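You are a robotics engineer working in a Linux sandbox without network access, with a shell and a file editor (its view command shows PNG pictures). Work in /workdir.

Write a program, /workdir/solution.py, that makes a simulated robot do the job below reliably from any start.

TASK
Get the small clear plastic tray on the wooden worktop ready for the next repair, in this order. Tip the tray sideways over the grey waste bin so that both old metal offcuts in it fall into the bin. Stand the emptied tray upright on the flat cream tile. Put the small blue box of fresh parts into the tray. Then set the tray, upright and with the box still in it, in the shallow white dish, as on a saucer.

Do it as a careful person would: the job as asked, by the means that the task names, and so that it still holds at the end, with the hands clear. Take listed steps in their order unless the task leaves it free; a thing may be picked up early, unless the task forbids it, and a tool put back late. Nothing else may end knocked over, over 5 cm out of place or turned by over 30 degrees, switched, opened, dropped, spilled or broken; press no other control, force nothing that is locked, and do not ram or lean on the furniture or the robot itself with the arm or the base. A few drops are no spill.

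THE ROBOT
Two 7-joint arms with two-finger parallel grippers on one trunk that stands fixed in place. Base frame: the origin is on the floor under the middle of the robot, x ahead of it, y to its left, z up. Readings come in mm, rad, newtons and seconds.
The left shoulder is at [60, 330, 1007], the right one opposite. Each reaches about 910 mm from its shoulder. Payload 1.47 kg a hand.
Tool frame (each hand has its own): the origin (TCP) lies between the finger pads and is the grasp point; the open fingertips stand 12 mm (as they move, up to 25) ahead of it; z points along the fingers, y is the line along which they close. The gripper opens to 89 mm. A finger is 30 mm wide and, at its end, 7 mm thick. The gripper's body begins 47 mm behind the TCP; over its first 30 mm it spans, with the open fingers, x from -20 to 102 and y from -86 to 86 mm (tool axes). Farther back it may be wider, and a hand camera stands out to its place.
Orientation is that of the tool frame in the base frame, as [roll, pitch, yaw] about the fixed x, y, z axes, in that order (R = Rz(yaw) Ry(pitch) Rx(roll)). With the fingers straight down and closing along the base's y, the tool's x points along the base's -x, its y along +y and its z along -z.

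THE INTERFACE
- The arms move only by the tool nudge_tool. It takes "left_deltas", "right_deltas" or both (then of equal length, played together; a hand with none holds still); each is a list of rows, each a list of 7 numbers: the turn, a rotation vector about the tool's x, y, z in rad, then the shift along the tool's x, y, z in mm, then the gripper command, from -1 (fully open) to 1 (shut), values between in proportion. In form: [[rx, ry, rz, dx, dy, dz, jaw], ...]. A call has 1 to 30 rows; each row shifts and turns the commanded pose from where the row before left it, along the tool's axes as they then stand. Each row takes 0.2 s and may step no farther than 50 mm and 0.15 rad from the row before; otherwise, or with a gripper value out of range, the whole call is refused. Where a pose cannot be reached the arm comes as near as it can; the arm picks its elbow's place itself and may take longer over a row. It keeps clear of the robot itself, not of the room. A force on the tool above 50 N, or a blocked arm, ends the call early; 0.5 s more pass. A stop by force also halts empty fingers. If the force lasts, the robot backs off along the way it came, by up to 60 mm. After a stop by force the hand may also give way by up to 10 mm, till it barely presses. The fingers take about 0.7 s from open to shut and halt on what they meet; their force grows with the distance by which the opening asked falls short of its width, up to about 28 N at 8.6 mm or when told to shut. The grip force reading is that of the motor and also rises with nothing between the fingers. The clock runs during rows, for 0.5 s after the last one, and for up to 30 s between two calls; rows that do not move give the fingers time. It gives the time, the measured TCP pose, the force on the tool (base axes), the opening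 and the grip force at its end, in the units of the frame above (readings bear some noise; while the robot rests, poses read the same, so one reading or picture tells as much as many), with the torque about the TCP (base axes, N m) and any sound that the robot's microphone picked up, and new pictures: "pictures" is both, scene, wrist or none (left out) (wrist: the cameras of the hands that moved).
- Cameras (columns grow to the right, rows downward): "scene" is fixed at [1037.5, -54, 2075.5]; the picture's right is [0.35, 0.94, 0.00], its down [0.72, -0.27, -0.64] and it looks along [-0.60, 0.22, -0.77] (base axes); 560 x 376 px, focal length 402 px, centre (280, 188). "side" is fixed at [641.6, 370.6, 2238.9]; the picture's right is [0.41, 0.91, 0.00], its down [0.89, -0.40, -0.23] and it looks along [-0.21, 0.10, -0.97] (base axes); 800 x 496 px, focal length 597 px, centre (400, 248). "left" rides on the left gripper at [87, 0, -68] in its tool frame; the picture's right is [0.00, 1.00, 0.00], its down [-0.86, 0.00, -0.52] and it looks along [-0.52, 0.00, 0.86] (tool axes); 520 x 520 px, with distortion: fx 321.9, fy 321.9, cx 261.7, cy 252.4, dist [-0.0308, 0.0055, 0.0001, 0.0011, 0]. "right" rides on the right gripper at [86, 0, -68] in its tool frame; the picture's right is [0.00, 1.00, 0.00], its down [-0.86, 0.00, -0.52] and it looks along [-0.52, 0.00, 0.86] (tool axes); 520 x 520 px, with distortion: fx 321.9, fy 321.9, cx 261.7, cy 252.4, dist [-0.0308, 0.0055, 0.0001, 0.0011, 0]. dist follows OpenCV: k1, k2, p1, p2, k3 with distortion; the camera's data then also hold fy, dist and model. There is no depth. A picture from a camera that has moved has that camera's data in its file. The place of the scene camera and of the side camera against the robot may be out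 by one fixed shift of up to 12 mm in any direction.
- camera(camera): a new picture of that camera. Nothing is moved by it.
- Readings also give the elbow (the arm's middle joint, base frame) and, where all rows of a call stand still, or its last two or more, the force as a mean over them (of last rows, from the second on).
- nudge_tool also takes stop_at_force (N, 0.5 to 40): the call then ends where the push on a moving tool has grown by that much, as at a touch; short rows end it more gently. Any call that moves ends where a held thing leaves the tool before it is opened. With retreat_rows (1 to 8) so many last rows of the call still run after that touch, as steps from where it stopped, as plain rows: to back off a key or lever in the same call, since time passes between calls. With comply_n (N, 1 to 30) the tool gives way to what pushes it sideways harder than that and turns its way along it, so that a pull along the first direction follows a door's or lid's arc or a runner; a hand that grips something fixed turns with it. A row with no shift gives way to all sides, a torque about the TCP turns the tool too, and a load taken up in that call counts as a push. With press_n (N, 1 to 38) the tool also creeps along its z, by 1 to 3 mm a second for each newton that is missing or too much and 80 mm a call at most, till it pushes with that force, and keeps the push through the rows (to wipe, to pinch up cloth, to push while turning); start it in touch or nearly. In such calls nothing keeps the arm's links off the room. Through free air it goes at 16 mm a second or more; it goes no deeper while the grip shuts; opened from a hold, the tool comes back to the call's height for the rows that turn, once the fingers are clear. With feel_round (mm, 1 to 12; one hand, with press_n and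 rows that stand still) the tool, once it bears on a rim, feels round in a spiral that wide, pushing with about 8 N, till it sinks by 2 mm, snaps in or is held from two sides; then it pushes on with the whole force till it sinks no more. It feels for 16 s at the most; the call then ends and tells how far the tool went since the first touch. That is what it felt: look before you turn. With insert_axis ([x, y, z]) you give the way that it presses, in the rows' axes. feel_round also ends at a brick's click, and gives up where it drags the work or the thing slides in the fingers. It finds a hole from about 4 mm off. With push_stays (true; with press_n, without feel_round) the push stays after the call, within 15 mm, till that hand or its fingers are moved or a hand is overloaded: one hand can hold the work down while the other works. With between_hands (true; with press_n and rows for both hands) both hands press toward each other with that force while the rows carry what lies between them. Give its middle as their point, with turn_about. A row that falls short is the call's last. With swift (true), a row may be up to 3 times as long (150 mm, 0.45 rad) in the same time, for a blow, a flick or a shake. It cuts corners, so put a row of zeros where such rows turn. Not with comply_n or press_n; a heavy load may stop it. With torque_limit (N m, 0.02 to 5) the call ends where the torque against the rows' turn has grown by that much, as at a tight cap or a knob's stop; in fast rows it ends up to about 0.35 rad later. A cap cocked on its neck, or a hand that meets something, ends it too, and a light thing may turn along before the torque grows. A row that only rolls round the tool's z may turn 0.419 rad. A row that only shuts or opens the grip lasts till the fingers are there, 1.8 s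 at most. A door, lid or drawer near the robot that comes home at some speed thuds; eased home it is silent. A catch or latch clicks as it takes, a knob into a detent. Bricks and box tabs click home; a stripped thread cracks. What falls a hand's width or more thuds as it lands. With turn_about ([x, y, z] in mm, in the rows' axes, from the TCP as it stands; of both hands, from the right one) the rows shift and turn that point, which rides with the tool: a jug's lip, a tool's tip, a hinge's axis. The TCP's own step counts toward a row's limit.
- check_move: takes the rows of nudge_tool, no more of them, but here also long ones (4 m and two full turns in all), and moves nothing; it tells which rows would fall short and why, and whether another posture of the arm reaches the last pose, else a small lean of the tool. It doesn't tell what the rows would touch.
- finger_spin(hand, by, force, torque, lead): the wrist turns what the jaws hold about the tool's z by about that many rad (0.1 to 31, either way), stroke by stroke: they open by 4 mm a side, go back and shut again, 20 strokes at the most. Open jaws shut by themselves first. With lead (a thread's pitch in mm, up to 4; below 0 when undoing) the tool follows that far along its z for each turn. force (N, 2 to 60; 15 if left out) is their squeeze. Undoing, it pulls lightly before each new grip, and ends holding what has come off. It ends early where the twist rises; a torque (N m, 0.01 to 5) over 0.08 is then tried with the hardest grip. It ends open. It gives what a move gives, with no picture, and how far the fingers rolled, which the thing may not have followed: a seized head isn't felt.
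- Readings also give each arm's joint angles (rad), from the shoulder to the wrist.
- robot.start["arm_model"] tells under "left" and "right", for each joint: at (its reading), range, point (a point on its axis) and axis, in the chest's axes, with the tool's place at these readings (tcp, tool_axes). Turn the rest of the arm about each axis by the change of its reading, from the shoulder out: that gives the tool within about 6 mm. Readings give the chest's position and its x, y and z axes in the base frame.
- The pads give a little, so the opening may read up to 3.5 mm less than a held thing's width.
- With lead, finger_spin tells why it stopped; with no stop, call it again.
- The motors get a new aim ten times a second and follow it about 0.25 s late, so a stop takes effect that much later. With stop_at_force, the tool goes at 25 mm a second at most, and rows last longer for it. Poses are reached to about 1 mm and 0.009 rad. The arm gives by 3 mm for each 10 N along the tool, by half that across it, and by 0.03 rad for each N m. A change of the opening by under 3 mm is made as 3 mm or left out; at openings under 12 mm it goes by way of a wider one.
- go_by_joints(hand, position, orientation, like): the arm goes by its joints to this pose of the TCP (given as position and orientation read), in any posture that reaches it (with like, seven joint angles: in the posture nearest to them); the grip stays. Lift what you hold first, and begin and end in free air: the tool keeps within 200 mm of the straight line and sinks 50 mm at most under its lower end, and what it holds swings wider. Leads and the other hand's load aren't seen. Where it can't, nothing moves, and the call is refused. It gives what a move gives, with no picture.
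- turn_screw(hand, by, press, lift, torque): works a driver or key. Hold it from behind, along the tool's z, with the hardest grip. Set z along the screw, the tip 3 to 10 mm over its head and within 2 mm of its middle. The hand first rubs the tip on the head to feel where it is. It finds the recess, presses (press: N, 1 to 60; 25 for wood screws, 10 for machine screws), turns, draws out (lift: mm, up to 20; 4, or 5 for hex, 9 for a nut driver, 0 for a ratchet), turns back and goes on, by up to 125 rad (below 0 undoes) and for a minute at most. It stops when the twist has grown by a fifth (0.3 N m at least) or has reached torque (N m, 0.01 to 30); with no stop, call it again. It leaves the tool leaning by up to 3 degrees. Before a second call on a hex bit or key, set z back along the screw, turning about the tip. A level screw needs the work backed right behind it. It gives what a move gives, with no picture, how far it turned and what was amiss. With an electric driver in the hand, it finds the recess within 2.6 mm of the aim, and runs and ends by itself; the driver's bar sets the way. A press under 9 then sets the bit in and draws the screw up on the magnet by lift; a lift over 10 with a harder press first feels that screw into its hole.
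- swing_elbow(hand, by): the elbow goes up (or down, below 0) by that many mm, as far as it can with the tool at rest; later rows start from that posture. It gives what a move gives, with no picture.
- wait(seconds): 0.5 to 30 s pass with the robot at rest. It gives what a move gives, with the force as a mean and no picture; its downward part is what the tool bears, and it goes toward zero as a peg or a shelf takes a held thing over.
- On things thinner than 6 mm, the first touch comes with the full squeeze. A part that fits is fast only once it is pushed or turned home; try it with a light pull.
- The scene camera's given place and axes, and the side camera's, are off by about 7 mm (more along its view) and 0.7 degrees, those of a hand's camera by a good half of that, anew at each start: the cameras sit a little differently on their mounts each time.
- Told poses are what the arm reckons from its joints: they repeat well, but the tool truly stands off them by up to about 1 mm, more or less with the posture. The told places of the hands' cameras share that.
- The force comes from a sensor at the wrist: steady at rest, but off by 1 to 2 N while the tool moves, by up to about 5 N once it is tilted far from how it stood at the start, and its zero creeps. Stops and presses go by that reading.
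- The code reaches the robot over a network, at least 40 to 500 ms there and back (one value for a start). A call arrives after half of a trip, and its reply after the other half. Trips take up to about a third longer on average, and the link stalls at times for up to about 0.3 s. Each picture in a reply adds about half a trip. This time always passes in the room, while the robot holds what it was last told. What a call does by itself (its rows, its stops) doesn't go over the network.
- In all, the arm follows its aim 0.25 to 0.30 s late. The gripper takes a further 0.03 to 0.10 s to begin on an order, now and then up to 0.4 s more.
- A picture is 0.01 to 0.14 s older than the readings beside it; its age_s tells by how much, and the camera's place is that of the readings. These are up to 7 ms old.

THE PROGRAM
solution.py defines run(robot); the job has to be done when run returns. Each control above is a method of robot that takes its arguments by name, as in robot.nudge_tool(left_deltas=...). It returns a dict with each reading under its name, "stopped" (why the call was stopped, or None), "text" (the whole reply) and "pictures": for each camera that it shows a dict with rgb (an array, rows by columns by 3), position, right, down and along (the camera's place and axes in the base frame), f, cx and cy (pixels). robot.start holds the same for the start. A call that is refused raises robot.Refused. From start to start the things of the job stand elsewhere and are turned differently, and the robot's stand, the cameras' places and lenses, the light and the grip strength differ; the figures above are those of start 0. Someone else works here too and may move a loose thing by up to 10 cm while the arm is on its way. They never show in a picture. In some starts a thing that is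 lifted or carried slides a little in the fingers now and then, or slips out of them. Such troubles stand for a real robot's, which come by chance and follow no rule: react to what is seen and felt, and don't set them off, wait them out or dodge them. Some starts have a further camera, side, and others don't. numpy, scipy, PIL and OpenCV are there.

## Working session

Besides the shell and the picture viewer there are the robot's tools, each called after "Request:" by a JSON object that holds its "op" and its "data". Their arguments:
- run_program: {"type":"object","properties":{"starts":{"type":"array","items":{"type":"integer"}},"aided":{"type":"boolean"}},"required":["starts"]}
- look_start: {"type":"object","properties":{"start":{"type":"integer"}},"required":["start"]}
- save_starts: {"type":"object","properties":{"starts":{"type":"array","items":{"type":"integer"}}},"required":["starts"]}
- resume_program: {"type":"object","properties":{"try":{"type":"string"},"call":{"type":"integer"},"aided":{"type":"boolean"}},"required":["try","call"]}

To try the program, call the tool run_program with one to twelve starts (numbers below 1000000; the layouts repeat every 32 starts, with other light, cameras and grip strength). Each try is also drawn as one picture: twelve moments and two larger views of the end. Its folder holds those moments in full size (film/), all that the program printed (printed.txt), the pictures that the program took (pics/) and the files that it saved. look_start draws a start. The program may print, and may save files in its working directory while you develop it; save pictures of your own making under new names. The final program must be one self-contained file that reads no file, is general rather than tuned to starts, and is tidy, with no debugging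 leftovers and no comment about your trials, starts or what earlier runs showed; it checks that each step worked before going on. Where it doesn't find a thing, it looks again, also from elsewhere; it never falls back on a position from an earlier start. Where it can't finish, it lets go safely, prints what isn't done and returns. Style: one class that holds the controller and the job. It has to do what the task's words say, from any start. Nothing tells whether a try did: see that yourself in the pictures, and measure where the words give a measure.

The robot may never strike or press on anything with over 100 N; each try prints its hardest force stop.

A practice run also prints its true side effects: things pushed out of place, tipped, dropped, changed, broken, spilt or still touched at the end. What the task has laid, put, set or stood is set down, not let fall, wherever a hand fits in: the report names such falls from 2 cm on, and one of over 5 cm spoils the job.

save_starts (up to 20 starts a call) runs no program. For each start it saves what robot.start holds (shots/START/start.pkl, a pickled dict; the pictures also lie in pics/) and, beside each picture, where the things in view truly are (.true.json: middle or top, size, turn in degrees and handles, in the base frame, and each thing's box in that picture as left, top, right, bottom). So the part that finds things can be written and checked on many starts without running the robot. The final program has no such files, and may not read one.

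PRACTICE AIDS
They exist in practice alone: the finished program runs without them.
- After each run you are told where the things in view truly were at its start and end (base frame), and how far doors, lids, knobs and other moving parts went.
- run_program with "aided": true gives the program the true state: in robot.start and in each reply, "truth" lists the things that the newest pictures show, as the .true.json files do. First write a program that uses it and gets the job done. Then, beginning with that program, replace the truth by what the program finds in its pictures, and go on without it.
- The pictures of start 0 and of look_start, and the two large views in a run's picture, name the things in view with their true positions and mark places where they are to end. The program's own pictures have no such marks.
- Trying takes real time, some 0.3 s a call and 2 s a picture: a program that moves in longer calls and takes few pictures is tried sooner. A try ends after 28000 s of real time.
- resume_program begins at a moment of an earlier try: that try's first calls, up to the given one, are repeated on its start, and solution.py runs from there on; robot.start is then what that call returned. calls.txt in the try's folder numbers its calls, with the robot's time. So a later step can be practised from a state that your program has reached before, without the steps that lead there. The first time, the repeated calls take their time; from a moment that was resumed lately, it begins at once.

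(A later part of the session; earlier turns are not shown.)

```bash
cd /workdir; cat src/30_see.py; cat t_common.py t_plan.py t_dbg.py devbase.py vis.py mont.py dump.py
```

```text
# ---------------------------------------------------------------------------------- pictures

def make_view(picture):
    """A picture as maps of tint (0 on wood, lower toward blue) and log brightness, with its camera."""
    camera = np.eye(4)
    axes = np.column_stack([picture["right"], picture["down"], picture["along"]])
    camera[:3, :3], camera[:3, 3] = Rotation.from_matrix(axes).as_matrix(), picture["position"]
    rgb = cv2.GaussianBlur(np.asarray(picture["rgb"], np.float32), (0, 0), 0.8) + 6
    warmth, light = np.log(rgb[..., 0] / rgb[..., 2]), np.log(rgb.mean(2))
    wooden = (warmth > 0.5) & (warmth < 1.1) & (light > 3.5)
    for _ in range(3):
        wood = np.median(warmth[wooden]) if wooden.sum() > 500 else 0.65
        wooden = (np.abs(warmth - wood) < 0.15) & (light > 3.5)
    wood_light = np.median(light[wooden]) if wooden.sum() > 500 else np.median(light)
    return SimpleNamespace(camera=camera, focal=np.array([picture["f"], picture.get("fy", picture["f"])]),
                           centre=np.array([picture["cx"], picture["cy"]]) - 0.5,
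                           dist=picture.get("dist", np.zeros(5)), blockers=[],
                           maps=np.dstack([warmth - wood, light - wood_light]).astype(np.float32))


def project(view, points):
    local = transform(inverse(view.camera), points)
    depth = np.maximum(local[..., 2], 1e-3)
    x, y = np.clip(local[..., 0] / depth, -2, 2), np.clip(local[..., 1] / depth, -2, 2)
    k1, k2, p1, p2, k3 = view.dist
    square = x * x + y * y
    gain = 1 + square * (k1 + square * (k2 + square * k3))
    bent = np.stack([x * gain + 2 * p1 * x * y + p2 * (square + 2 * x * x),
                     y * gain + 2 * p2 * x * y + p1 * (square + 2 * y * y)], -1)
    return (bent * view.focal + view.centre).astype(np.float32)


def sample(view, points):
    """Tint and brightness where the picture shows these points (rows by columns by 3); NaN outside it."""
    return cv2.remap(view.maps, project(view, points), None, cv2.INTER_LINEAR,
                     borderMode=cv2.BORDER_CONSTANT, borderValue=(np.nan, np.nan))


def ramp(values, zero, one):
    return np.clip((values - zero) / (one - zero), 0, 1)


def plan_view(view, frame, xs, ys, height, blockers=()):
    """The picture laid onto a level plane of the frame; NaN where it shows something else."""
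    points = transform(frame, grid(xs, ys, [height])).reshape(len(xs), len(ys), 3)
    maps = sample(view, points)
    maps[hidden(blockers, view.camera[:3, 3], points)] = np.nan
    return maps[..., 0], maps[..., 1]


def correlate(evidence, pattern):
    return cv2.filter2D(np.nan_to_num(evidence).astype(np.float32), -1, pattern.astype(np.float32),
                        borderType=cv2.BORDER_CONSTANT)


def outline(body, eye, spacing, corner=0.0):
    """Points on the outline of a block as the eye sees it, and outward directions across it."""
    eye = transform(body.back, [eye])[0]
    points, normals = [np.zeros((0, 3))], [np.zeros((0, 3))]
    for axis, first, second in itertools.product(range(3), (-1, 1), (-1, 1)):
        a, b = (axis + 1) % 3, (axis + 2) % 3
        reach = body.half[axis] - corner
        if (first * eye[a] > body.half[a]) == (second * eye[b] > body.half[b]) or (corner and axis == 2):
            continue
        edge = np.zeros((max(int(2 * reach / spacing), 2), 3))
        edge[:, axis] = np.linspace(-reach, reach, len(edge) + 2)[1:-1]
        edge[:, a], edge[:, b] = first * body.half[a], second * body.half[b]
        across = np.cross(np.eye(3)[axis], edge - eye)
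        points.append(edge)
        normals.append(across * (np.sign((across * edge).sum(1)) / length(across))[:, None])
    return transform(body.frame, np.concatenate(points)), np.concatenate(normals) @ body.frame[:3, :3].T


def edges(view, points, normals, rate, blockers=()):
    """Edge points that a view shows, with the rule that rates the step from inside to outside."""
    eye = view.camera[:3, 3]
    shown = np.ones(len(points), bool)
    for offset in (-2, 2):
        shown &= ~hidden([*blockers, *view.blockers], eye, points + offset * normals)
    shown &= ~np.isnan(sample(view, points[None])[0, :, 0])
    pixel = length(points - eye)[:, None] / view.focal[0]
    return SimpleNamespace(view=view, points=points[shown], steps=(normals * pixel)[shown], rate=rate)


def to_warmer(step):
    return np.tanh(step[..., 0] / 0.35)


def to_cooler(step):
    return np.tanh(-step[..., 0] / 0.35)


def to_brighter(step):
    return np.tanh(step[..., 1] / 0.8)


def any_step(step):
    return np.tanh(np.hypot(step[..., 0], step[..., 1]) / 0.3)


def edge_scores(groups, motions, width):
    """How well the edges lie on steps in their pictures after each of the motions."""
    total, count = np.zeros(len(motions)), 0
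    for group in groups:
        if len(group.points):
            pixels = np.maximum(1.2, width / length(group.steps))[:, None]
            inner, outer = (sample(group.view, transform(motions, group.points + side * pixels * group.steps))
                            for side in (-1, 1))
            total += np.nansum(group.rate(outer - inner), 1)
            count += len(group.points)
    return total / max(count, 1)


def fit_edges(model, guess, spans, finest=0.1):
    """The pose near the guess whose model edges fit best, and its score.

    model(pose) gives the edges; spans tells how far to search along and about the pose's own axes.
    """
    spans = np.array(spans, float)
    free = spans > 0
    steps = np.zeros((7 ** free.sum(), 6))
    steps[:, free] = grid(*[np.linspace(-1, 1, 7)] * free.sum())
    while True:
        offsets = steps * spans
        trials = guess @ pose(offsets[:, :3], offsets[:, 3:])
        spacing = spans[:3].max() / 3
        scores = edge_scores(model(guess), trials @ inverse(guess), 0.7 * spacing) - 1e-4 * length(steps)
        guess = trials[scores.argmax()]
        if spacing < finest:
            return guess, scores.max()
        spans *= 0.5


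def furniture(bench, names=FURNITURE):
    return [solid(bench, *FURNITURE[name]) for name in names]


def search_bench(views, random):
    """The bench's pose, roughly: where its wood and its blue cabinet explain the colours best."""
    eyes, rays, tints = [], [], []
    for view in views:
        rows, columns = view.maps.shape[:2]
        pixels = grid(np.linspace(8, columns - 8, 26), np.linspace(8, rows - 8, 20))
        local = np.column_stack([(pixels - view.centre) / view.focal, np.ones(len(pixels))])
        rays.append(local @ view.camera[:3, :3].T)
        eyes.append(np.tile(view.camera[:3, 3], (len(pixels), 1)))
        tints.append(sample(view, (eyes[-1] + 500 * rays[-1])[None])[0, :, 0])
    eyes, rays, tints = (np.concatenate(parts) for parts in (eyes, rays, tints))
    wood, blue = np.nan_to_num(ramp(np.abs(tints), 0.3, 0.15)), np.nan_to_num(ramp(tints, -0.75, -0.9))

    def benches(trials):
        return upright(trials * (1, 1, 0) + WORKTOP_Z * UP, trials[:, 2]) @ pose(-WORK_MIDDLE)

    def scores(trials):
        back = inverse(benches(trials))
        start = transform(back, eyes).astype(np.float32)
        along = (rays @ np.swapaxes(back[:, :3, :3], 1, 2)).astype(np.float32)
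        top, shelf, cabinet = (entry(*FURNITURE[name], start, along) for name in ("worktop", "shelf", "cabinet"))
        planks = np.minimum(top, shelf)
        return (planks < cabinet) @ (2.5 * wood - 0.5 - blue) + (cabinet < planks) @ (4 * blue - 0.3 - 0.5 * wood)

    trials = random.uniform((100, -900, -np.pi), (1000, 900, np.pi), (5000, 3))
    for spread in (80, 50, 30, 20, 12, 8):
        rated = np.concatenate([scores(part) for part in np.array_split(trials, len(trials) // 100)])
        best = trials[np.argsort(-rated)[:int(spread / 2)]]
        trials = np.concatenate([best, random.choice(best, 600) + random.normal(0, spread, (600, 3)) * (1, 1, 0.002)])
    return benches(best[:1])[0]


def fit_bench(views, guess, reach, blockers=()):
    def model(bench):
        groups = []
        for view, name in itertools.product(views, ("worktop", "shelf", "cabinet")):
            body, = furniture(bench, [name])
            others = furniture(bench, {"worktop", "shelf", "cabinet", "handles"} - {name})
            points, normals = outline(body, view.camera[:3, 3], 8 if name == "cabinet" else 20)
            near = transform(inverse(bench), points)[:, 0] < 900
            rate = to_warmer if name == "cabinet" else to_cooler
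            groups.append(edges(view, points[near], normals[near], rate, [*others, *blockers]))
        return groups

    middle = pose(WORK_MIDDLE)
    found, score = fit_edges(lambda frame: model(frame @ inverse(middle)), guess @ middle,
                             (reach, reach, 0, 0, 0, reach / 500), 0.4)
    return found @ inverse(middle), score


def search_bin(views, bench):
    """The bin's pose, roughly: where a dull grey cone stands on the worktop."""
    cell, score = 5, 0
    xs, ys, span = np.arange(-200, 800, cell), np.arange(-200, 700, cell), np.arange(-160, 161, cell)
    radius = np.hypot(*np.meshgrid(span, span))
    for view, share in itertools.product(views, (0, 0.5, 1)):
        tint, light = plan_view(view, bench, xs, ys, share * BIN_HEIGHT, view.blockers)
        grey = ramp(tint, -0.35, -0.5) * ramp(tint, -0.95, -0.8) * ramp(light, 0.6, 0.3)
        beyond = radius - BIN_FOOT - share * (BIN_RIM - BIN_FOOT)
        score = score + correlate(grey - 0.5 * ramp(tint, -0.35, -0.2), (beyond < 0) - 0.6 * (np.abs(beyond - 20) < 20))
    score[(xs < 50) | (xs > 500)] = score[:, (ys < 50) | (ys > 520)] = -np.inf
    i, j = np.unravel_index(score.argmax(), score.shape)
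    return bench @ pose((xs[i], ys[j], 0))


def fit_bin(views, guess, reach, blockers=()):
    angles = np.linspace(0, 2 * np.pi, 90, endpoint=False)
    ring = np.column_stack([np.cos(angles), np.sin(angles), 0 * angles])

    def model(frame):
        groups = []
        for view in views:
            eye = view.camera[:3, 3]
            foot, rim = frame[:3, 3] + BIN_FOOT * ring, frame[:3, 3] + BIN_RIM * ring + BIN_HEIGHT * UP
            facing = ((eye - foot) * (ring - UP * (BIN_RIM - BIN_FOOT) / BIN_HEIGHT)).sum(1) > 0
            groups.append(edges(view, rim, ring, any_step, blockers))
            for i in np.flatnonzero(facing != np.roll(facing, 1)):
                side = np.linspace(foot[i], rim[i], 25)
                groups.append(edges(view, side, np.tile(ring[i], (25, 1)), to_warmer, blockers))
            if facing.any():
                groups.append(edges(view, foot[facing], ring[facing], to_warmer, blockers))
        return groups

    return fit_edges(model, guess, (reach, reach, 0, 0, 0, 0), 0.4)

import pickle,json,time,sys
from lib import *
NAMES={'screw tray':'tray','waste bin':'bin','ceramic soldering tile':'tile','motors box':'box','parts dish':'dish'}
def truth_poses(things):
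    out={}
    for t in things:
        if t['name'] in NAMES and 'centre' in t:
            n=NAMES[t['name']]; out[n]=upright((*t['centre'][:2],t['foot_top_z'][0]),np.radians(t['yaw']+(90 if n in('tray','box') else 0)))
    return out
def true_bench(s):
    b=pickle.load(open('/workdir/bench_est.pkl','rb'))[s%32,'side']; a=0 if s%32 in (0,4) else -np.pi/4
    c=transform(upright((0,0,0),-a)@b,[[581,117,0]])[0][:2]-[581,117]; base=np.array([230,230] if a==0 else [182,233])
    c=base+50*np.round((c-base)/50)
    return upright((0,0,895),a)@pose((*c,0))
def load(s):
    d=pickle.load(open(f'/workdir/shots/{s}/start.pkl','rb'))
    return d,truth_poses(json.load(open(f'/workdir/shots/{s}/pics/000_scene.true.json'))['things']),true_bench(s)
from t_common import *
def world(b,th,arms,h,skip=()):
    o=arms['left' if h=='right' else 'right']
    return SimpleNamespace(tall=furniture(b,['cupboard','wall','shelf','stock','cabinet','handles'])+[thing_solid('bin',th['bin'])]+arm_solids(o,o.rest),
      low=furniture(b,['worktop','scale'])+[thing_solid(n,f) for n,f in th.items() if n!='bin' and n not in skip])
def desc(p):
    if not count(p): return '   none        '
    g=p['grip'][0]; return f"w{p['width'][0]:2.0f} l{np.degrees(np.arcsin(g[2,0])):3.0f} c{p['cost'][0]:4.1f} {count(p):3d}"
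for s in [int(a) for a in sys.argv[1:]] or range(31):
    d,th,b=load(s); arms={h:make_arm(d,h) for h in HANDS}; R=np.random.default_rng(0)
    for h in HANDS:
        a=arms[h]; t=time.time(); line=f'{s:2d} {h[0]}'
        tile=[(th['tile']@upright((0,0,12),y),abs(np.sin(y))) for y in np.arange(12)*np.pi/6]
        r=plan_reach(a,world(b,th,arms,h),'tray',th['tray'],14,R); w=world(b,th,arms,h,['tray'])
        p=r
        if count(r):
            p=plan_lift(a,w,cheapest(r,100,'kind',4),'tray'); p=plan_pour(a,w,p,th['bin'],R,10)
            p=plan_set_down(a,w,cheapest(p,40,'origin',1),'tray',tile,R,2)
        line+=' pour '+desc(p)+f' {time.time()-t:.1f}s'; t=time.time()
        # dish: reverse problem, from the dish to the tile
        th2={**th,'tray':th['dish']@pose((0,0,4))}
        r=plan_reach(a,world(b,th2,arms,h),'tray',th2['tray'],8,R) if 0 else plan_reach(a,world(b,th2,arms,h,['dish']),'tray',th2['tray'],8,R); p=r
        if count(r): p=plan_set_down(a,w,plan_lift(a,w,cheapest(r,60,'kind',3),'tray'),'tray',tile,R,2)
        line+=' | dish '+desc(p)+f' {time.time()-t:.1f}s'; t=time.time()
        ty=tile[p['spot'][0]][0] if count(p) else tile[0][0]
        th2={**th,'tray':ty}
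        r=plan_reach(a,world(b,th2,arms,h),'box',th['box'],16,R); p=r
        if count(r):
            w=world(b,th2,arms,h,['box']); p=plan_set_down(a,w,plan_lift(a,w,cheapest(r,60,'kind',3),'box'),'box',[(ty@upright((0,0,4),y),0) for y in np.arange(4)*np.pi/2],R,3)
        line+=f' | box {count(r):3d} '+desc(p)+f' {time.time()-t:.1f}s'
        print(line,flush=True)
from t_common import *
import lib
src=open('t_plan.py').read(); exec(src[src.index('def world'):src.index('for s in')])
f0=lib.follow
def f(arm,w,p,g,held=None):
    r=f0(arm,w,p,g,held); print(count(p),'>',count(r),end='; '); return r
lib.follow=f
for s in (3,6,17):
    d,th,b=load(s); arms={h:make_arm(d,h) for h in HANDS}; R=np.random.default_rng(0); h='right'; a=arms[h]
    r=plan_reach(a,world(b,th,arms,h),'tray',th['tray'],14,R); w=world(b,th,arms,h,['tray'])
    p=plan_lift(a,w,cheapest(r,100,'kind',4),'tray'); print(); p=plan_pour(a,w,p,th['bin'],R,10); print()
lib.follow=f0
for s in (1,2,30,8,13,14,15,20,26,19):
    d,th,b=load(s); arms={h:make_arm(d,h) for h in HANDS}; R=np.random.default_rng(0)
    print(s,{n:(transform(inverse(b),[f[:3,3]])[0][:2].round().astype(int).tolist(),int(np.degrees(wrap(yaw_of(f)-yaw_of(b),np.pi)))) for n,f in th.items()})
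    for n in ('tray','box'):
      for h in HANDS:
        w=world(b,th,arms,h); 
        c=[count(plan_reach(arms[h],w,n,turned(th[n],UP*np.radians(y)),14,R)) for y in (-30,-20,-10,0,10,20,30)]
        if sum(c) and (n=='tray')==(s in (1,2,30)): print('    ',n,h,c)
import numpy as np, pickle, cv2, time
from scipy.spatial.transform import Rotation as Rot
def pose_of(r,h):
    T=np.eye(4); T[:3,:3]=Rot.from_euler('xyz',r[h+'_orientation']).as_matrix(); T[:3,3]=r[h+'_position']; return T
def mk(p,z,xhint):
    z=np.array(z,float); z/=np.linalg.norm(z); x=np.array(xhint,float); x-=z*(x@z); x/=np.linalg.norm(x)
    T=np.eye(4); T[:3,0]=x; T[:3,1]=np.cross(z,x); T[:3,2]=z; T[:3,3]=p; return T
class Dev:
    def __init__(s,robot):
        s.r=robot; s.last=robot.start; s.jaw={'left':-1,'right':-1}; s.log=[('start',{},robot.start)]
    def call(s,name,**k):
        try: o=getattr(s.r,name)(**k)
        except s.r.Refused as e:
            print('REFUSED',name,e); return None
        if 'left_position' in o: s.last=o
        s.log.append((name,k,o)); return o
    def rows(s,h,T,step=40,rstep=0.12,A=None):
        A=pose_of(s.last,h) if A is None else A
        rv=Rot.from_matrix(A[:3,:3].T@T[:3,:3]).as_rotvec(); d=T[:3,3]-A[:3,3]
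        n=max(1,int(np.ceil(max(np.linalg.norm(d)/step,np.linalg.norm(rv)/rstep))))
        R=A[:3,:3]; rows=[]
        for i in range(n):
            rows.append([*map(float,rv/n),*map(float,R.T@d/n),s.jaw[h]]); R=R@Rot.from_rotvec(rv/n).as_matrix()
        return rows
    def move(s,h,T,step=40,rstep=0.12,chunk=30,**k):
        rows=s.rows(h,T,step,rstep)
        for i in range(0,len(rows),chunk):
            o=s.call('nudge_tool',**{h+'_deltas':rows[i:i+chunk]},**k)
        E=np.linalg.inv(T)@pose_of(s.last,h)
        print('move',h,len(rows),o['stopped'],'err',E[:3,3].round(1),Rot.from_matrix(E[:3,:3]).as_rotvec().round(3),s.last[h+'_joint angles'],s.last['time_s'])
        return o
    def grip(s,h,j):
        s.jaw[h]=j; o=s.call('nudge_tool',**{h+'_deltas':[[0,0,0,0,0,0,j]]}); print('grip',j,o[h+'_finger_gap'],o[h+'_gripper_force']); return o
    def joints(s,h,T,like=None):
        k=dict(hand=h,position=[float(v) for v in T[:3,3]],orientation=[float(v) for v in Rot.from_matrix(T[:3,:3]).as_euler('xyz')])
        if like is not None: k['like']=[float(v) for v in like]
        o=s.call('go_by_joints',**k)
        if o:
            E=np.linalg.inv(T)@pose_of(s.last,h)
            print('gbj',o['stopped'],'err',E[:3,3].round(1),Rot.from_matrix(E[:3,:3]).as_rotvec().round(3),s.last[h+'_joint angles'],s.last['time_s'])
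        return o
    def cam(s,c): return s.call('camera',camera=c)
    def save(s): pickle.dump(s.log,open('log.pkl','wb'))
import numpy as np,cv2
def proj(p,P):
    v=np.asarray(P,float)-p['position']; z=v@p['along']; x=v@p['right']/z; y=v@p['down']/z
    if 'dist' in p:
        k1,k2,p1,p2,k3=p['dist']; r=x*x+y*y; g=1+r*(k1+r*(k2+r*k3))
        x,y=x*g+2*p1*x*y+p2*(r+2*x*x),y*g+p1*(r+2*y*y)+2*p2*x*y
    return np.stack([p['cx']+p['f']*x,p['cy']+p.get('fy',p['f'])*y],-1)
def plane(p,o,a,b,ra,rb,k=2,grid=20,gain=1.0):
    A,B=np.meshgrid(np.arange(ra[0],ra[1],1/k),np.arange(rb[0],rb[1],1/k))
    uv=proj(p,np.array(o)+A[...,None]*np.array(a)+B[...,None]*np.array(b)).astype(np.float32)
    im=cv2.remap(p['rgb'],uv[...,0],uv[...,1],cv2.INTER_CUBIC)
    im=(255*(im/255.)**(1/gain)).astype(np.uint8)
    if grid:
        ov=im.copy()
        for x in range(int(np.ceil(ra[0]/grid)*grid),int(ra[1]),grid):
            cv2.line(ov,(int((x-ra[0])*k),0),(int((x-ra[0])*k),im.shape[0]),(255,0,0) if x==0 else (0,255,255),1)
        for y in range(int(np.ceil(rb[0]/grid)*grid),int(rb[1]),grid):
            cv2.line(ov,(0,int((y-rb[0])*k)),(im.shape[1],int((y-rb[0])*k)),(255,0,0) if y==0 else (0,255,255),1)
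        im=cv2.addWeighted(im,.6,ov,.4,0)
        for x in range(int(np.ceil(ra[0]/grid/2)*grid*2),int(ra[1]),grid*2): cv2.putText(im,str(x),(int((x-ra[0])*k),10),0,.35,(255,255,0),1)
        for y in range(int(np.ceil(rb[0]/grid/2)*grid*2),int(rb[1]),grid*2): cv2.putText(im,str(y),(0,int((y-rb[0])*k)),0,.35,(255,255,0),1)
    return im
import pickle,os,numpy as np,cv2,sys
def mont(ims,n,path):
    h=max(i.shape[0] for i in ims); w=max(i.shape[1] for i in ims)
    rows=(len(ims)+n-1)//n
    M=np.zeros((rows*h,n*w,3),np.uint8)
    for k,i in enumerate(ims):
        M[k//n*h:k//n*h+i.shape[0],k%n*w:k%n*w+i.shape[1]]=i
    cv2.imwrite(path,M[:,:,::-1])
if __name__=='__main__':
  for cam in ['scene','side','left']:
    ims=[]
    for s in range(12):
        d=pickle.load(open(f'shots/{s}/start.pkl','rb'))
        i=d['pictures'][cam]['rgb'].copy()
        cv2.putText(i,str(s),(5,25),0,1,(255,0,0),2)
        ims.append(i)
    mont(ims,3 if cam!='left' else 4,f'view/m_{cam}.png')
import pickle,json,glob,os,numpy as np
for s in sorted(int(x) for x in os.listdir('shots')):
    if not os.path.exists(f'shots/{s}/start.pkl'): continue
    d=pickle.load(open(f'shots/{s}/start.pkl','rb'))
    t=json.load(open(f'shots/{s}/pics/000_scene.true.json'))['things']
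    print(s,'L',d['left_position'],'chest',d['chest position'],list(d['pictures']), 'scene',d['pictures']['scene']['position'], d['pictures']['scene']['f'])
    print('   ',' | '.join(f"{x['name'][-5:]} {[int(a) for a in x['centre']]} {[int(a) for a in x['size']]} {int(x['yaw'])}" for x in t if 'centre' in x))
```

View /workdir/start0/pics/000_scene.png

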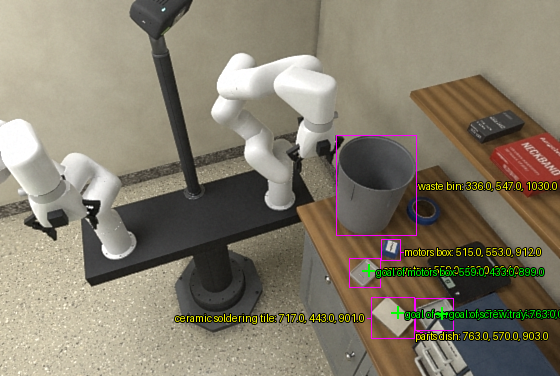

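```bash
cd /workdir; python dump.py; ls runs runs/004_start3 runs/004_start3/*; cat shots/3/*/*.true.json 2>/dev/null | head -80; ls -R shots/3
```

```text
0 L [327.0, 329.7, 1229.2] chest [-0.2, 0.0, 1007.2] ['scene', 'right', 'left', 'side'] scene [1037.5  -54.  2075.5] 402.3
     tray [559, 433, 904] [60, 85, 18] 21 | e bin [336, 547, 1030] [240, 240, 270] 87 |  tile [717, 443, 901] [100, 76, 12] 22 | s box [515, 553, 912] [46, 48, 34] 137 |  dish [763, 570, 903] [110, 80, 16] 90
1 L [433.6, 329.3, 1229.6] chest [0.0, -0.2, 1006.9] ['scene', 'right', 'left', 'side'] scene [ 357.8 -942.8 2183.3] 516.5
     tray [764, -35, 904] [60, 85, 18] -85 | e bin [535, 11, 1030] [240, 240, 270] -137 | ffcut [779, -33, 900] [18, 3, 3] -85 |  tile [767, -269, 901] [100, 76, 12] -106 | s box [666, -161, 912] [46, 48, 34] 46 |  dish [876, -141, 903] [110, 80, 16] 45 | e box [831, 244, 1337] [60, 140, 30] -42
2 L [433.5, 329.5, 1229.7] chest [0.1, -0.0, 1007.0] ['scene', 'right', 'left', 'side'] scene [ 206.  -704.2 1901. ] 439.5
     tray [906, -142, 904] [60, 85, 18] 64 | e bin [518, 39, 1030] [240, 240, 270] 55 |  tile [799, -307, 901] [100, 76, 12] 67 | s box [627, -139, 912] [46, 48, 34] 153 |  dish [789, -52, 903] [110, 80, 16] -35 |  tape [731, 259, 907] [112, 112, 25] 45
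3 L [433.5, 329.1, 1229.4] chest [0.0, -0.1, 1007.0] ['scene', 'right', 'left', 'side'] scene [  611.  -1088.   1991.5] 482.1
     tray [631, -161, 904] [60, 85, 18] 176 | e bin [508, 85, 1030] [240, 240, 270] -53 |  tile [721, -248, 901] [100, 76, 12] -123 | s box [735, -42, 912] [46, 48, 34] 100 |  dish [818, -134, 903] [110, 80, 16] 68 | e box [831, 244, 1337] [60, 140, 30] -42
4 L [327.2, 330.1, 1229.4] chest [-0.1, -0.0, 1006.9] ['scene', 'right', 'left', 'side'] scene [ 980.6 -368.  1883.4] 391.7
     tray [610, 439, 904] [60, 85, 18] -92 | e bin [385, 457, 1030] [240, 240, 270] -174 |  tile [692, 282, 901] [100, 76, 12] 40 | s box [565, 516, 912] [46, 48, 34] -119 |  dish [739, 431, 903] [110, 80, 16] -138 | e box [465, 710, 1337] [60, 140, 30] 3
5 L [433.9, 329.0, 1229.6] chest [0.0, 0.2, 1007.0] ['scene', 'right', 'left', 'side'] scene [ 435.8 -813.3 1850.2] 394.6
     tray [751, -249, 904] [60, 85, 18] -31 | e bin [540, 96, 1030] [240, 240, 270] 45 |  tile [642, -184, 901] [100, 76, 12] 178 | s box [664, -47, 912] [46, 48, 34] -83 |  dish [863, -193, 903] [110, 80, 16] -25 |  tape [724, 266, 907] [112, 112, 25] 45
6 L [433.8, 329.4, 1229.5] chest [0.1, 0.0, 1007.1] ['scene', 'right', 'left', 'side'] scene [ 605.5 -831.1 1750.1] 342.4
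     tray [670, -146, 904] [60, 85, 18] -32 | e bin [538, 108, 1030] [240, 240, 270] -155 |  tile [726, -245, 901] [100, 76, 12] -155 | s box [798, -35, 912] [46, 48, 34] -29 |  dish [867, -132, 903] [110, 80, 16] 45 | e box [831, 244, 1337] [60, 140, 30] -42
7 L [433.6, 329.3, 1230.0] chest [0.0, 0.1, 1007.1] ['scene', 'right', 'left', 'side'] scene [1116.8 -367.9 1916.5] 316.8
     tray [622, -170, 904] [60, 85, 18] 99 | e bin [515, 12, 1030] [240, 240, 270] 130 | ffcut [636, -168, 900] [18, 3, 3] 99 |  tile [794, -308, 901] [100, 76, 12] -73 | s box [775, -57, 912] [46, 48, 34] 136 |  dish [907, -172, 903] [110, 80, 16] 45
8 L [327.4, 330.4, 1229.2] chest [0.1, -0.2, 1007.1] ['scene', 'right', 'left', 'side'] scene [ 350.2 -758.2 1923.8] 401.8
     tray [645, -139, 904] [60, 85, 18] 31 | e bin [523, 25, 1030] [240, 240, 270] 34 |  tile [698, -320, 901] [100, 76, 12] 45 | s box [904, -167, 912] [46, 48, 34] 30 |  dish [786, -201, 903] [110, 80, 16] -138
9 L [433.5, 329.8, 1229.6] chest [-0.1, 0.1, 1006.9] ['scene', 'right', 'left', 'side'] scene [ 779.5 -586.8 1966.5] 345.8
     tray [630, -156, 904] [60, 85, 18] -33 | e bin [602, 95, 1030] [240, 240, 270] -48 | ffcut [622, -169, 900] [18, 3, 3] -33 |  tile [774, -218, 901] [100, 76, 12] -86 | s box [735, -61, 912] [46, 48, 34] 68 |  dish [886, -95, 903] [110, 80, 16] -178 | e box [831, 244, 1337] [60, 140, 30] -42
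10 L [327.0, 330.0, 1229.5] chest [-0.1, -0.1, 1006.9] ['scene', 'right', 'left', 'side'] scene [ 541.5 -956.  2143.8] 508.0
     tray [629, -72, 904] [60, 85, 18] 87 | e bin [540, 152, 1030] [240, 240, 270] -47 |  tile [718, -207, 901] [100, 76, 12] -40 | s box [690, 40, 912] [46, 48, 34] 51 |  dish [842, -91, 903] [110, 80, 16] -60
11 L [326.9, 330.1, 1229.2] chest [0.0, 0.1, 1006.9] ['scene', 'right', 'left', 'side'] scene [ 909.3 -436.3 1977.1] 334.1
     tray [684, -125, 904] [60, 85, 18] -124 | e bin [580, 119, 1030] [240, 240, 270] 143 |  tile [722, -251, 901] [100, 76, 12] 142 | s box [718, 1, 912] [46, 48, 34] 57 |  dish [872, -84, 903] [110, 80, 16] 28
12 L [326.9, 330.8, 1229.2] chest [0.0, 0.1, 1007.0] ['scene', 'right', 'left', 'side'] scene [ 348.2 -681.3 1952.9] 434.6
     tray [710, -1, 904] [60, 85, 18] 100 | e bin [539, 132, 1030] [240, 240, 270] -37 |  tile [720, -173, 901] [100, 76, 12] 163 | s box [781, -62, 912] [46, 48, 34] 150 |  dish [877, -124, 903] [110, 80, 16] -42
13 L [326.9, 329.9, 1229.9] chest [0.1, -0.1, 1006.7] ['scene', 'right', 'left', 'side'] scene [ 349.6 -736.9 1886.9] 419.2
     tray [741, -66, 904] [60, 85, 18] -39 | e bin [498, 88, 1030] [240, 240, 270] -55 |  tile [646, -167, 901] [100, 76, 12] 4 | s box [731, 58, 912] [46, 48, 34] -144 |  dish [847, -132, 903] [110, 80, 16] -173
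14 L [327.3, 329.8, 1229.7] chest [0.1, -0.1, 1007.0] ['scene', 'right', 'left', 'side'] scene [ 775.7 -558.8 1989.1] 387.7
     tray [653, -177, 904] [60, 85, 18] -145 | e bin [539, 116, 1030] [240, 240, 270] -49 |  tile [703, -14, 901] [100, 76, 12] -44 | s box [765, 71, 912] [46, 48, 34] -154 |  dish [868, -127, 903] [110, 80, 16] 135
15 L [326.9, 329.9, 1229.7] chest [0.0, 0.2, 1007.0] ['scene', 'right', 'left', 'side'] scene [  453.5 -1166.2  1858.9] 516.5
     tray [620, -101, 904] [60, 85, 18] 97 | e bin [518, 67, 1030] [240, 240, 270] 43 | ffcut [605, -103, 900] [18, 3, 3] 97 |  tile [712, -183, 901] [100, 76, 12] 49 | s box [672, 166, 912] [46, 48, 34] -89 |  dish [833, -124, 903] [110, 80, 16] 143
16 L [326.9, 330.1, 1229.9] chest [0.1, 0.0, 1007.0] ['scene', 'right', 'left', 'side'] scene [ 202.8 -536.7 1998.7] 462.8
     tray [699, -83, 904] [60, 85, 18] -11 | e bin [575, 110, 1030] [240, 240, 270] -39 |  tile [754, -265, 901] [100, 76, 12] 120 | s box [767, 43, 912] [46, 48, 34] 71 |  dish [876, -129, 903] [110, 80, 16] 59
17 L [327.2, 329.5, 1230.0] chest [0.0, -0.0, 1006.9] ['scene', 'right', 'left', 'side'] scene [1126.2 -372.  1777.4] 326.0
     tray [607, -143, 904] [60, 85, 18] 55 | e bin [537, 141, 1030] [240, 240, 270] -48 |  tile [704, -226, 901] [100, 76, 12] 169 | s box [684, -28, 912] [46, 48, 34] -99 |  dish [773, -91, 903] [110, 80, 16] -129
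18 L [433.6, 329.6, 1229.6] chest [0.1, -0.1, 1006.9] ['scene', 'right', 'left', 'side'] scene [ 294.4 -801.3 1813.6] 363.9
     tray [643, -171, 904] [60, 85, 18] -178 | e bin [466, 37, 1030] [240, 240, 270] -52 |  tile [714, -327, 901] [100, 76, 12] 165 | s box [687, -78, 912] [46, 48, 34] -96 |  dish [783, -211, 903] [110, 80, 16] 48 | e box [795, 209, 1337] [60, 140, 30] -42 |  tape [660, 207, 907] [112, 112, 25] 45
19 L [327.1, 329.9, 1229.6] chest [0.2, 0.2, 1006.9] ['scene', 'right', 'left', 'side'] scene [ 794.1 -677.1 1848.3] 326.8
     tray [636, -142, 904] [60, 85, 18] -70 | e bin [547, 78, 1030] [240, 240, 270] 29 | ffcut [650, -137, 900] [18, 3, 3] -70 | ffcut [622, -147, 900] [18, 3, 3] -70 |  tile [751, -249, 901] [100, 76, 12] 31 | s box [704, -28, 912] [46, 48, 34] -43 |  dish [832, -74, 903] [110, 80, 16] 137
20 L [433.4, 329.8, 1229.6] chest [-0.2, 0.2, 1007.0] ['scene', 'right', 'left', 'side'] scene [ 559.9 -820.3 1789.8] 373.7
     tray [625, -232, 904] [60, 85, 18] 144 | e bin [550, 62, 1030] [240, 240, 270] 75 | ffcut [616, -244, 900] [18, 3, 3] 144 |  tile [699, -155, 901] [100, 76, 12] 124 | s box [844, -37, 912] [46, 48, 34] 160 |  dish [875, -134, 903] [110, 80, 16] 48 | e box [831, 173, 1337] [60, 140, 30] -42
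21 L [326.7, 329.9, 1229.6] chest [-0.1, 0.0, 1007.1] ['scene', 'right', 'left', 'side'] scene [ 790.5 -547.7 1946.9] 344.4
     tray [605, -51, 904] [60, 85, 18] -106 | e bin [515, 122, 1030] [240, 240, 270] 45 |  tile [678, -194, 901] [100, 76, 12] 8 | s box [774, 2, 912] [46, 48, 34] 141 |  dish [808, -115, 903] [110, 80, 16] 132
22 L [327.4, 329.8, 1229.5] chest [-0.0, 0.1, 1007.1] ['scene', 'right', 'left', 'side'] scene [ 914.9 -482.  1948.3] 310.6
     tray [628, -184, 904] [60, 85, 18] -108 | e bin [559, 160, 1030] [240, 240, 270] -132 |  tile [742, -259, 901] [100, 76, 12] -15 | s box [800, 86, 912] [46, 48, 34] -122 |  dish [738, -9, 903] [110, 80, 16] 164
23 L [327.1, 330.4, 1229.9] chest [-0.0, 0.1, 1007.1] ['scene', 'right', 'left', 'side'] scene [1025.8 -233.  1996.2] 331.0
     tray [654, -100, 904] [60, 85, 18] 133 | e bin [526, 116, 1030] [240, 240, 270] 122 | ffcut [643, -110, 900] [18, 3, 3] 133 |  tile [753, -182, 901] [100, 76, 12] 27 | s box [777, 56, 912] [46, 48, 34] -105 |  dish [870, -93, 903] [110, 80, 16] 143
24 L [326.9, 330.0, 1229.8] chest [0.1, 0.1, 1007.0] ['scene', 'right', 'left', 'side'] scene [1220.  -151.5 1842.9] 337.0
     tray [627, -112, 904] [60, 85, 18] -55 | e bin [597, 167, 1030] [240, 240, 270] 136 |  tile [734, -187, 901] [100, 76, 12] -122 | s box [773, -49, 912] [46, 48, 34] -68 |  dish [880, -108, 903] [110, 80, 16] 17
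25 L [327.0, 329.9, 1229.8] chest [0.1, 0.2, 1007.0] ['scene', 'right', 'left', 'side'] scene [ 754.3 -596.  1967.3] 335.1
     tray [716, -13, 904] [60, 85, 18] 150 | e bin [538, 93, 1030] [240, 240, 270] -129 |  tile [747, -270, 901] [100, 76, 12] 138 | s box [684, -200, 912] [46, 48, 34] -123 |  dish [858, -141, 903] [110, 80, 16] -123
26 L [326.9, 330.2, 1229.7] chest [0.0, -0.0, 1007.0] ['scene', 'right', 'left', 'side'] scene [1050.4  -25.9 1947.4] 336.6
     tray [639, -180, 904] [60, 85, 18] -146 | e bin [506, 67, 1030] [240, 240, 270] 45 |  tile [734, -259, 901] [100, 76, 12] 80 | s box [699, 1, 912] [46, 48, 34] -66 |  dish [810, -138, 903] [110, 80, 16] 45
27 L [326.5, 329.4, 1230.1] chest [-0.1, 0.1, 1007.0] ['scene', 'right', 'left', 'side'] scene [ 970.  -348.  1931.4] 325.4
     tray [678, -78, 904] [60, 85, 18] 176 | e bin [477, 72, 1030] [240, 240, 270] -120 |  tile [696, -249, 901] [100, 76, 12] -41 | s box [810, -55, 912] [46, 48, 34] -46 |  dish [746, 11, 903] [110, 80, 16] -46
28 L [327.1, 330.4, 1229.7] chest [-0.1, 0.0, 1007.0] ['scene', 'right', 'left', 'side'] scene [ 483.2 -819.5 1691.7] 360.3
     tray [651, -28, 904] [60, 85, 18] -101 | e bin [590, 188, 1030] [240, 240, 270] 51 | ffcut [665, -31, 900] [18, 3, 3] -101 | ffcut [636, -25, 900] [18, 3, 3] -101 |  tile [767, -177, 901] [100, 76, 12] 14 | s box [803, 40, 912] [46, 48, 34] 54 |  dish [841, -71, 903] [110, 80, 16] -49
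29 L [327.9, 330.4, 1229.0] chest [-0.0, -0.0, 1007.0] ['scene', 'right', 'left', 'side'] scene [  301.5 -1127.7  1971.7] 516.5
     tray [713, -146, 904] [60, 85, 18] -119 | e bin [513, 8, 1030] [240, 240, 270] 40 |  tile [696, -301, 901] [100, 76, 12] 52 | s box [808, -52, 912] [46, 48, 34] 140 |  dish [896, -122, 903] [110, 80, 16] 45
30 L [433.4, 330.1, 1230.1] chest [-0.1, -0.2, 1006.9] ['scene', 'right', 'left', 'side'] scene [ 828.6 -706.1 1847. ] 340.4
     tray [752, -114, 904] [60, 85, 18] 16 | e bin [513, -21, 1030] [240, 240, 270] 168 | ffcut [747, -99, 900] [18, 3, 3] 16 |  tile [718, -272, 901] [100, 76, 12] 10 | s box [838, -22, 912] [46, 48, 34] -132 |  dish [876, -148, 903] [110, 80, 16] 38 | e box [831, 173, 1337] [60, 140, 30] -42
32 L [327.5, 329.3, 1229.8] chest [0.0, -0.1, 1006.9] ['scene', 'right', 'left', 'side'] scene [1140.2 -398.5 1789.5] 437.3
     tray [559, 433, 904] [60, 85, 18] 21 | e bin [336, 547, 1030] [240, 240, 270] 87 |  tile [717, 443, 901] [100, 76, 12] 22 | s box [515, 553, 912] [46, 48, 34] 137 |  dish [763, 570, 903] [110, 80, 16] 90
33 L [326.9, 330.1, 1229.5] chest [-0.1, 0.0, 1007.0] ['scene', 'right', 'left', 'side'] scene [ 444.5 -723.7 1923.9] 399.7
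     tray [764, -35, 904] [60, 85, 18] -85 | e bin [535, 11, 1030] [240, 240, 270] -137 |  tile [767, -269, 901] [100, 76, 12] -106 | s box [666, -161, 912] [46, 48, 34] 46 |  dish [876, -141, 903] [110, 80, 16] 45
34 L [433.4, 330.1, 1229.7] chest [-0.1, -0.1, 1007.1] ['scene', 'right', 'left', 'side'] scene [ 165.7 -621.7 1946.4] 475.6
     tray [906, -142, 904] [60, 85, 18] 64 | e bin [518, 39, 1030] [240, 240, 270] 55 |  tile [799, -307, 901] [100, 76, 12] 67 | s box [627, -139, 912] [46, 48, 34] 153 |  dish [789, -52, 903] [110, 80, 16] -35 |  tape [731, 259, 907] [112, 112, 25] 45
35 L [433.7, 329.5, 1229.6] chest [0.1, -0.0, 1006.8] ['scene', 'right', 'left', 'side'] scene [1070.5  -26.3 1922.9] 330.5
     tray [631, -161, 904] [60, 85, 18] 176 | e bin [508, 85, 1030] [240, 240, 270] -53 |  tile [721, -248, 901] [100, 76, 12] -123 | s box [735, -42, 912] [46, 48, 34] 100 |  dish [818, -134, 903] [110, 80, 16] 68 | e box [831, 244, 1337] [60, 140, 30] -42
36 L [327.0, 329.9, 1229.1] chest [0.2, 0.0, 1007.2] ['scene', 'right', 'left', 'side'] scene [ 482.3 -520.1 1929.8] 496.0
     tray [610, 439, 904] [60, 85, 18] -92 | e bin [385, 457, 1030] [240, 240, 270] -174 |  tile [692, 282, 901] [100, 76, 12] 40 | s box [565, 516, 912] [46, 48, 34] -119 |  dish [739, 431, 903] [110, 80, 16] -138 | e box [465, 710, 1337] [60, 140, 30] 3
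37 L [327.4, 330.3, 1229.4] chest [-0.1, -0.1, 1007.0] ['scene', 'right', 'left', 'side'] scene [1056.5 -393.3 1949.3] 325.1
     tray [751, -249, 904] [60, 85, 18] -31 | e bin [540, 96, 1030] [240, 240, 270] 45 |  tile [642, -184, 901] [100, 76, 12] 178 | s box [664, -47, 912] [46, 48, 34] -83 |  dish [863, -193, 903] [110, 80, 16] -25
38 L [326.9, 330.2, 1229.8] chest [-0.0, -0.0, 1007.1] ['scene', 'right', 'left', 'side'] scene [ 496.9 -767.  1851.1] 361.8
     tray [670, -146, 904] [60, 85, 18] -32 | e bin [538, 108, 1030] [240, 240, 270] -155 | ffcut [678, -134, 900] [18, 3, 3] -32 |  tile [726, -245, 901] [100, 76, 12] -155 | s box [798, -35, 912] [46, 48, 34] -29 |  dish [867, -132, 903] [110, 80, 16] 45
39 L [326.4, 330.9, 1229.3] chest [-0.1, -0.1, 1006.9] ['scene', 'right', 'left', 'side'] scene [ 738.6 -873.3 2261. ] 486.9
     tray [622, -170, 904] [60, 85, 18] 99 | e bin [515, 12, 1030] [240, 240, 270] 130 | ffcut [607, -173, 900] [18, 3, 3] 99 | ffcut [636, -168, 900] [18, 3, 3] 99 |  tile [794, -308, 901] [100, 76, 12] -73 | s box [775, -57, 912] [46, 48, 34] 136 |  dish [907, -172, 903] [110, 80, 16] 45
runs/004_start3/calls.txt
runs/004_start3/film.png
runs/004_start3/log.pkl
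runs/004_start3/printed.txt
runs/004_start3/solution.py

runs:
003_start3
004_start3
005_start3
006_start3

runs/004_start3:
calls.txt
film
film.png
log.pkl
pics
printed.txt
solution.py

runs/004_start3/film:
00_0s.png
01_6s.png
02_10s.png
03_15s.png
04_21s.png
05_28s.png
06_39s.png
07_44s.png
08_45s.png
09_50s.png
10_56s.png
11_59s.png

runs/004_start3/pics:
000_left.json
000_left.png
000_right.json
000_right.png
000_scene.json
000_scene.png
000_side.json
000_side.png
002_right.json
002_right.png
005_right.json
005_right.png
007_right.json
007_right.png
009_right.json
009_right.png
010_side.json
010_side.png
011_scene.json
011_scene.png
014_right.json
014_right.png
017_right.json
017_right.png
019_right.json
019_right.png
022_right.json
022_right.png
045_left.json
045_left.png
046_scene.json
046_scene.png
053_left.json
053_left.png
055_left.json
055_left.png
058_left.json
058_left.png
060_left.json
060_left.png
062_left.json
062_left.png
{"time_s": 0.0, "things": [{"name": "screw tray", "centre": [631.0, -161.0, 904.0], "size": [60.0, 85.0, 18.0], "yaw": 176.0, "tilt": 0, "foot_top_z": [895.0, 913.0]}, {"name": "waste bin", "centre": [508.0, 85.0, 1030.0], "size": [240.0, 240.0, 270.0], "yaw": -53.0, "tilt": 0, "foot_top_z": [895.0, 1165.0], "box": [-10, 125, 159, 454]}, {"name": "ceramic soldering tile", "centre": [721.0, -248.0, 901.0], "size": [100.0, 76.0, 12.0], "yaw": -123.0, "tilt": 0, "foot_top_z": [895.0, 907.0]}, {"name": "motors box", "centre": [735.0, -42.0, 912.0], "size": [46.0, 48.0, 34.0], "yaw": 100.0, "tilt": 0, "foot_top_z": [895.0, 929.0]}, {"name": "screw tray", "top": [631.0, -161.0, 899.0], "size": [54.0, 79.0], "yaw": 176.0}, {"name": "parts dish", "centre": [818.0, -134.0, 903.0], "size": [110.0, 80.0, 16.0], "yaw": 68.0, "tilt": 0, "foot_top_z":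 [895.0, 911.0]}, {"name": "cable box", "centre": [831.0, 244.0, 1337.0], "size": [60.0, 140.0, 30.0], "yaw": -42.0, "tilt": 0, "foot_top_z": [1322.0, 1352.0]}]}{"time_s": 0.0, "things": [{"name": "screw tray", "centre": [631.0, -161.0, 904.0], "size": [60.0, 85.0, 18.0], "yaw": 176.0, "tilt": 0, "foot_top_z": [895.0, 913.0], "box": [332, 312, 388, 347]}, {"name": "waste bin", "centre": [508.0, 85.0, 1030.0], "size": [240.0, 240.0, 270.0], "yaw": -53.0, "tilt": 0, "foot_top_z": [895.0, 1165.0], "box": [463, 213, 536, 398]}, {"name": "ceramic soldering tile", "centre": [721.0, -248.0, 901.0], "size": [100.0, 76.0, 12.0], "yaw": -123.0, "tilt": 0, "foot_top_z": [895.0, 907.0], "box": [271, 339, 339, 385]}, {"name": "motors box", "centre": [735.0, -42.0, 912.0], "size": [46.0, 48.0, 34.0], "yaw": 100.0, "tilt": 0, "foot_top_z": [895.0, 929.0]}, {"name": "screw tray", "top": [631.0, -161.0, 899.0], "size": [54.0, 79.0], "yaw": 176.0}, {"name": "parts dish", "centre": [818.0, -134.0, 903.0], "size": [110.0, 80.0, 16.0], "yaw": 68.0, "tilt": 0, "foot_top_z": [895.0, 911.0], "box": [325, 376, 385, 416]}, {"name": "cable box", "centre": [831.0, 244.0, 1337.0], "size": [60.0, 140.0, 30.0], "yaw": -42.0, "tilt": 0, "foot_top_z": [1322.0, 1352.0]}]}{"time_s": 0.0, "things": [{"name": "screw tray", "centre": [631.0, -161.0, 904.0], "size": [60.0, 85.0, 18.0], "yaw": 176.0, "tilt": 0, "foot_top_z": [895.0, 913.0], "box": [292, 281, 315, 309]}, {"name": "waste bin", "centre": [508.0, 85.0, 1030.0], "size": [240.0, 240.0, 270.0], "yaw": -53.0, "tilt": 0, "foot_top_z": [895.0, 1165.0], "box": [227, 150, 307, 259]}, {"name": "ceramic soldering tile", "centre": [721.0, -248.0, 901.0], "size": [100.0, 76.0, 12.0], "yaw": -123.0, "tilt": 0, "foot_top_z": [895.0, 907.0], "box": [314, 303, 356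, 343]}, {"name": "motors box", "centre": [735.0, -42.0, 912.0], "size": [46.0, 48.0, 34.0], "yaw": 100.0, "tilt": 0, "foot_top_z": [895.0, 929.0], "box": [329, 256, 348, 275]}, {"name": "screw tray", "top": [631.0, -161.0, 899.0], "size": [54.0, 79.0], "yaw": 176.0}, {"name": "parts dish", "centre": [818.0, -134.0, 903.0], "size": [110.0, 80.0, 16.0], "yaw": 68.0, "tilt": 0, "foot_top_z": [895.0, 911.0], "box": [349, 274, 382, 310]}, {"name": "cable box", "centre": [831.0, 244.0, 1337.0], "size": [60.0, 140.0, 30.0], "yaw": -42.0, "tilt": 0, "foot_top_z": [1322.0, 1352.0], "box": [356, 85, 400, 114]}]}{"time_s": 0.0, "things": [{"name": "screw tray", "centre": [631.0, -161.0, 904.0], "size": [60.0, 85.0, 18.0], "yaw": 176.0, "tilt": 0, "foot_top_z": [895.0, 913.0], "box": [352, 340, 389, 369]}, {"name": "waste bin", "centre": [508.0, 85.0, 1030.0], "size": [240.0, 240.0, 270.0], "yaw": -53.0, "tilt": 0, "foot_top_z": [895.0, 1165.0], "box": [411, 208, 528, 325]}, {"name": "ceramic soldering tile", "centre": [721.0, -248.0, 901.0], "size": [100.0, 76.0, 12.0], "yaw": -123.0, "tilt": 0, "foot_top_z": [895.0, 907.0], "box": [318, 377, 368, 422]}, {"name": "motors box", "centre": [735.0, -42.0, 912.0], "size": [46.0, 48.0, 34.0], "yaw": 100.0, "tilt": 0, "foot_top_z": [895.0, 929.0], "box": [415, 373, 440, 400]}, {"name": "screw tray", "top": [631.0, -161.0, 899.0], "size": [54.0, 79.0], "yaw": 176.0}, {"name": "parts dish", "centre": [818.0, -134.0, 903.0], "size": [110.0, 80.0, 16.0], "yaw": 68.0, "tilt": 0, "foot_top_z": [895.0, 911.0], "box": [373, 409, 423, 452]}, {"name": "cable box", "centre": [831.0, 244.0, 1337.0], "size": [60.0, 140.0, 30.0], "yaw": -42.0, "tilt": 0, "foot_top_z": [1322.0, 1352.0], "box": [584, 377, 692, 461]}]}shots/3:
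pics
start.pkl

shots/3/pics:
000_left.json
000_left.png
000_left.true.json
000_right.json
000_right.png
000_right.true.json
000_scene.json
000_scene.png
000_scene.true.json
000_side.json
000_side.png
000_side.true.json
```

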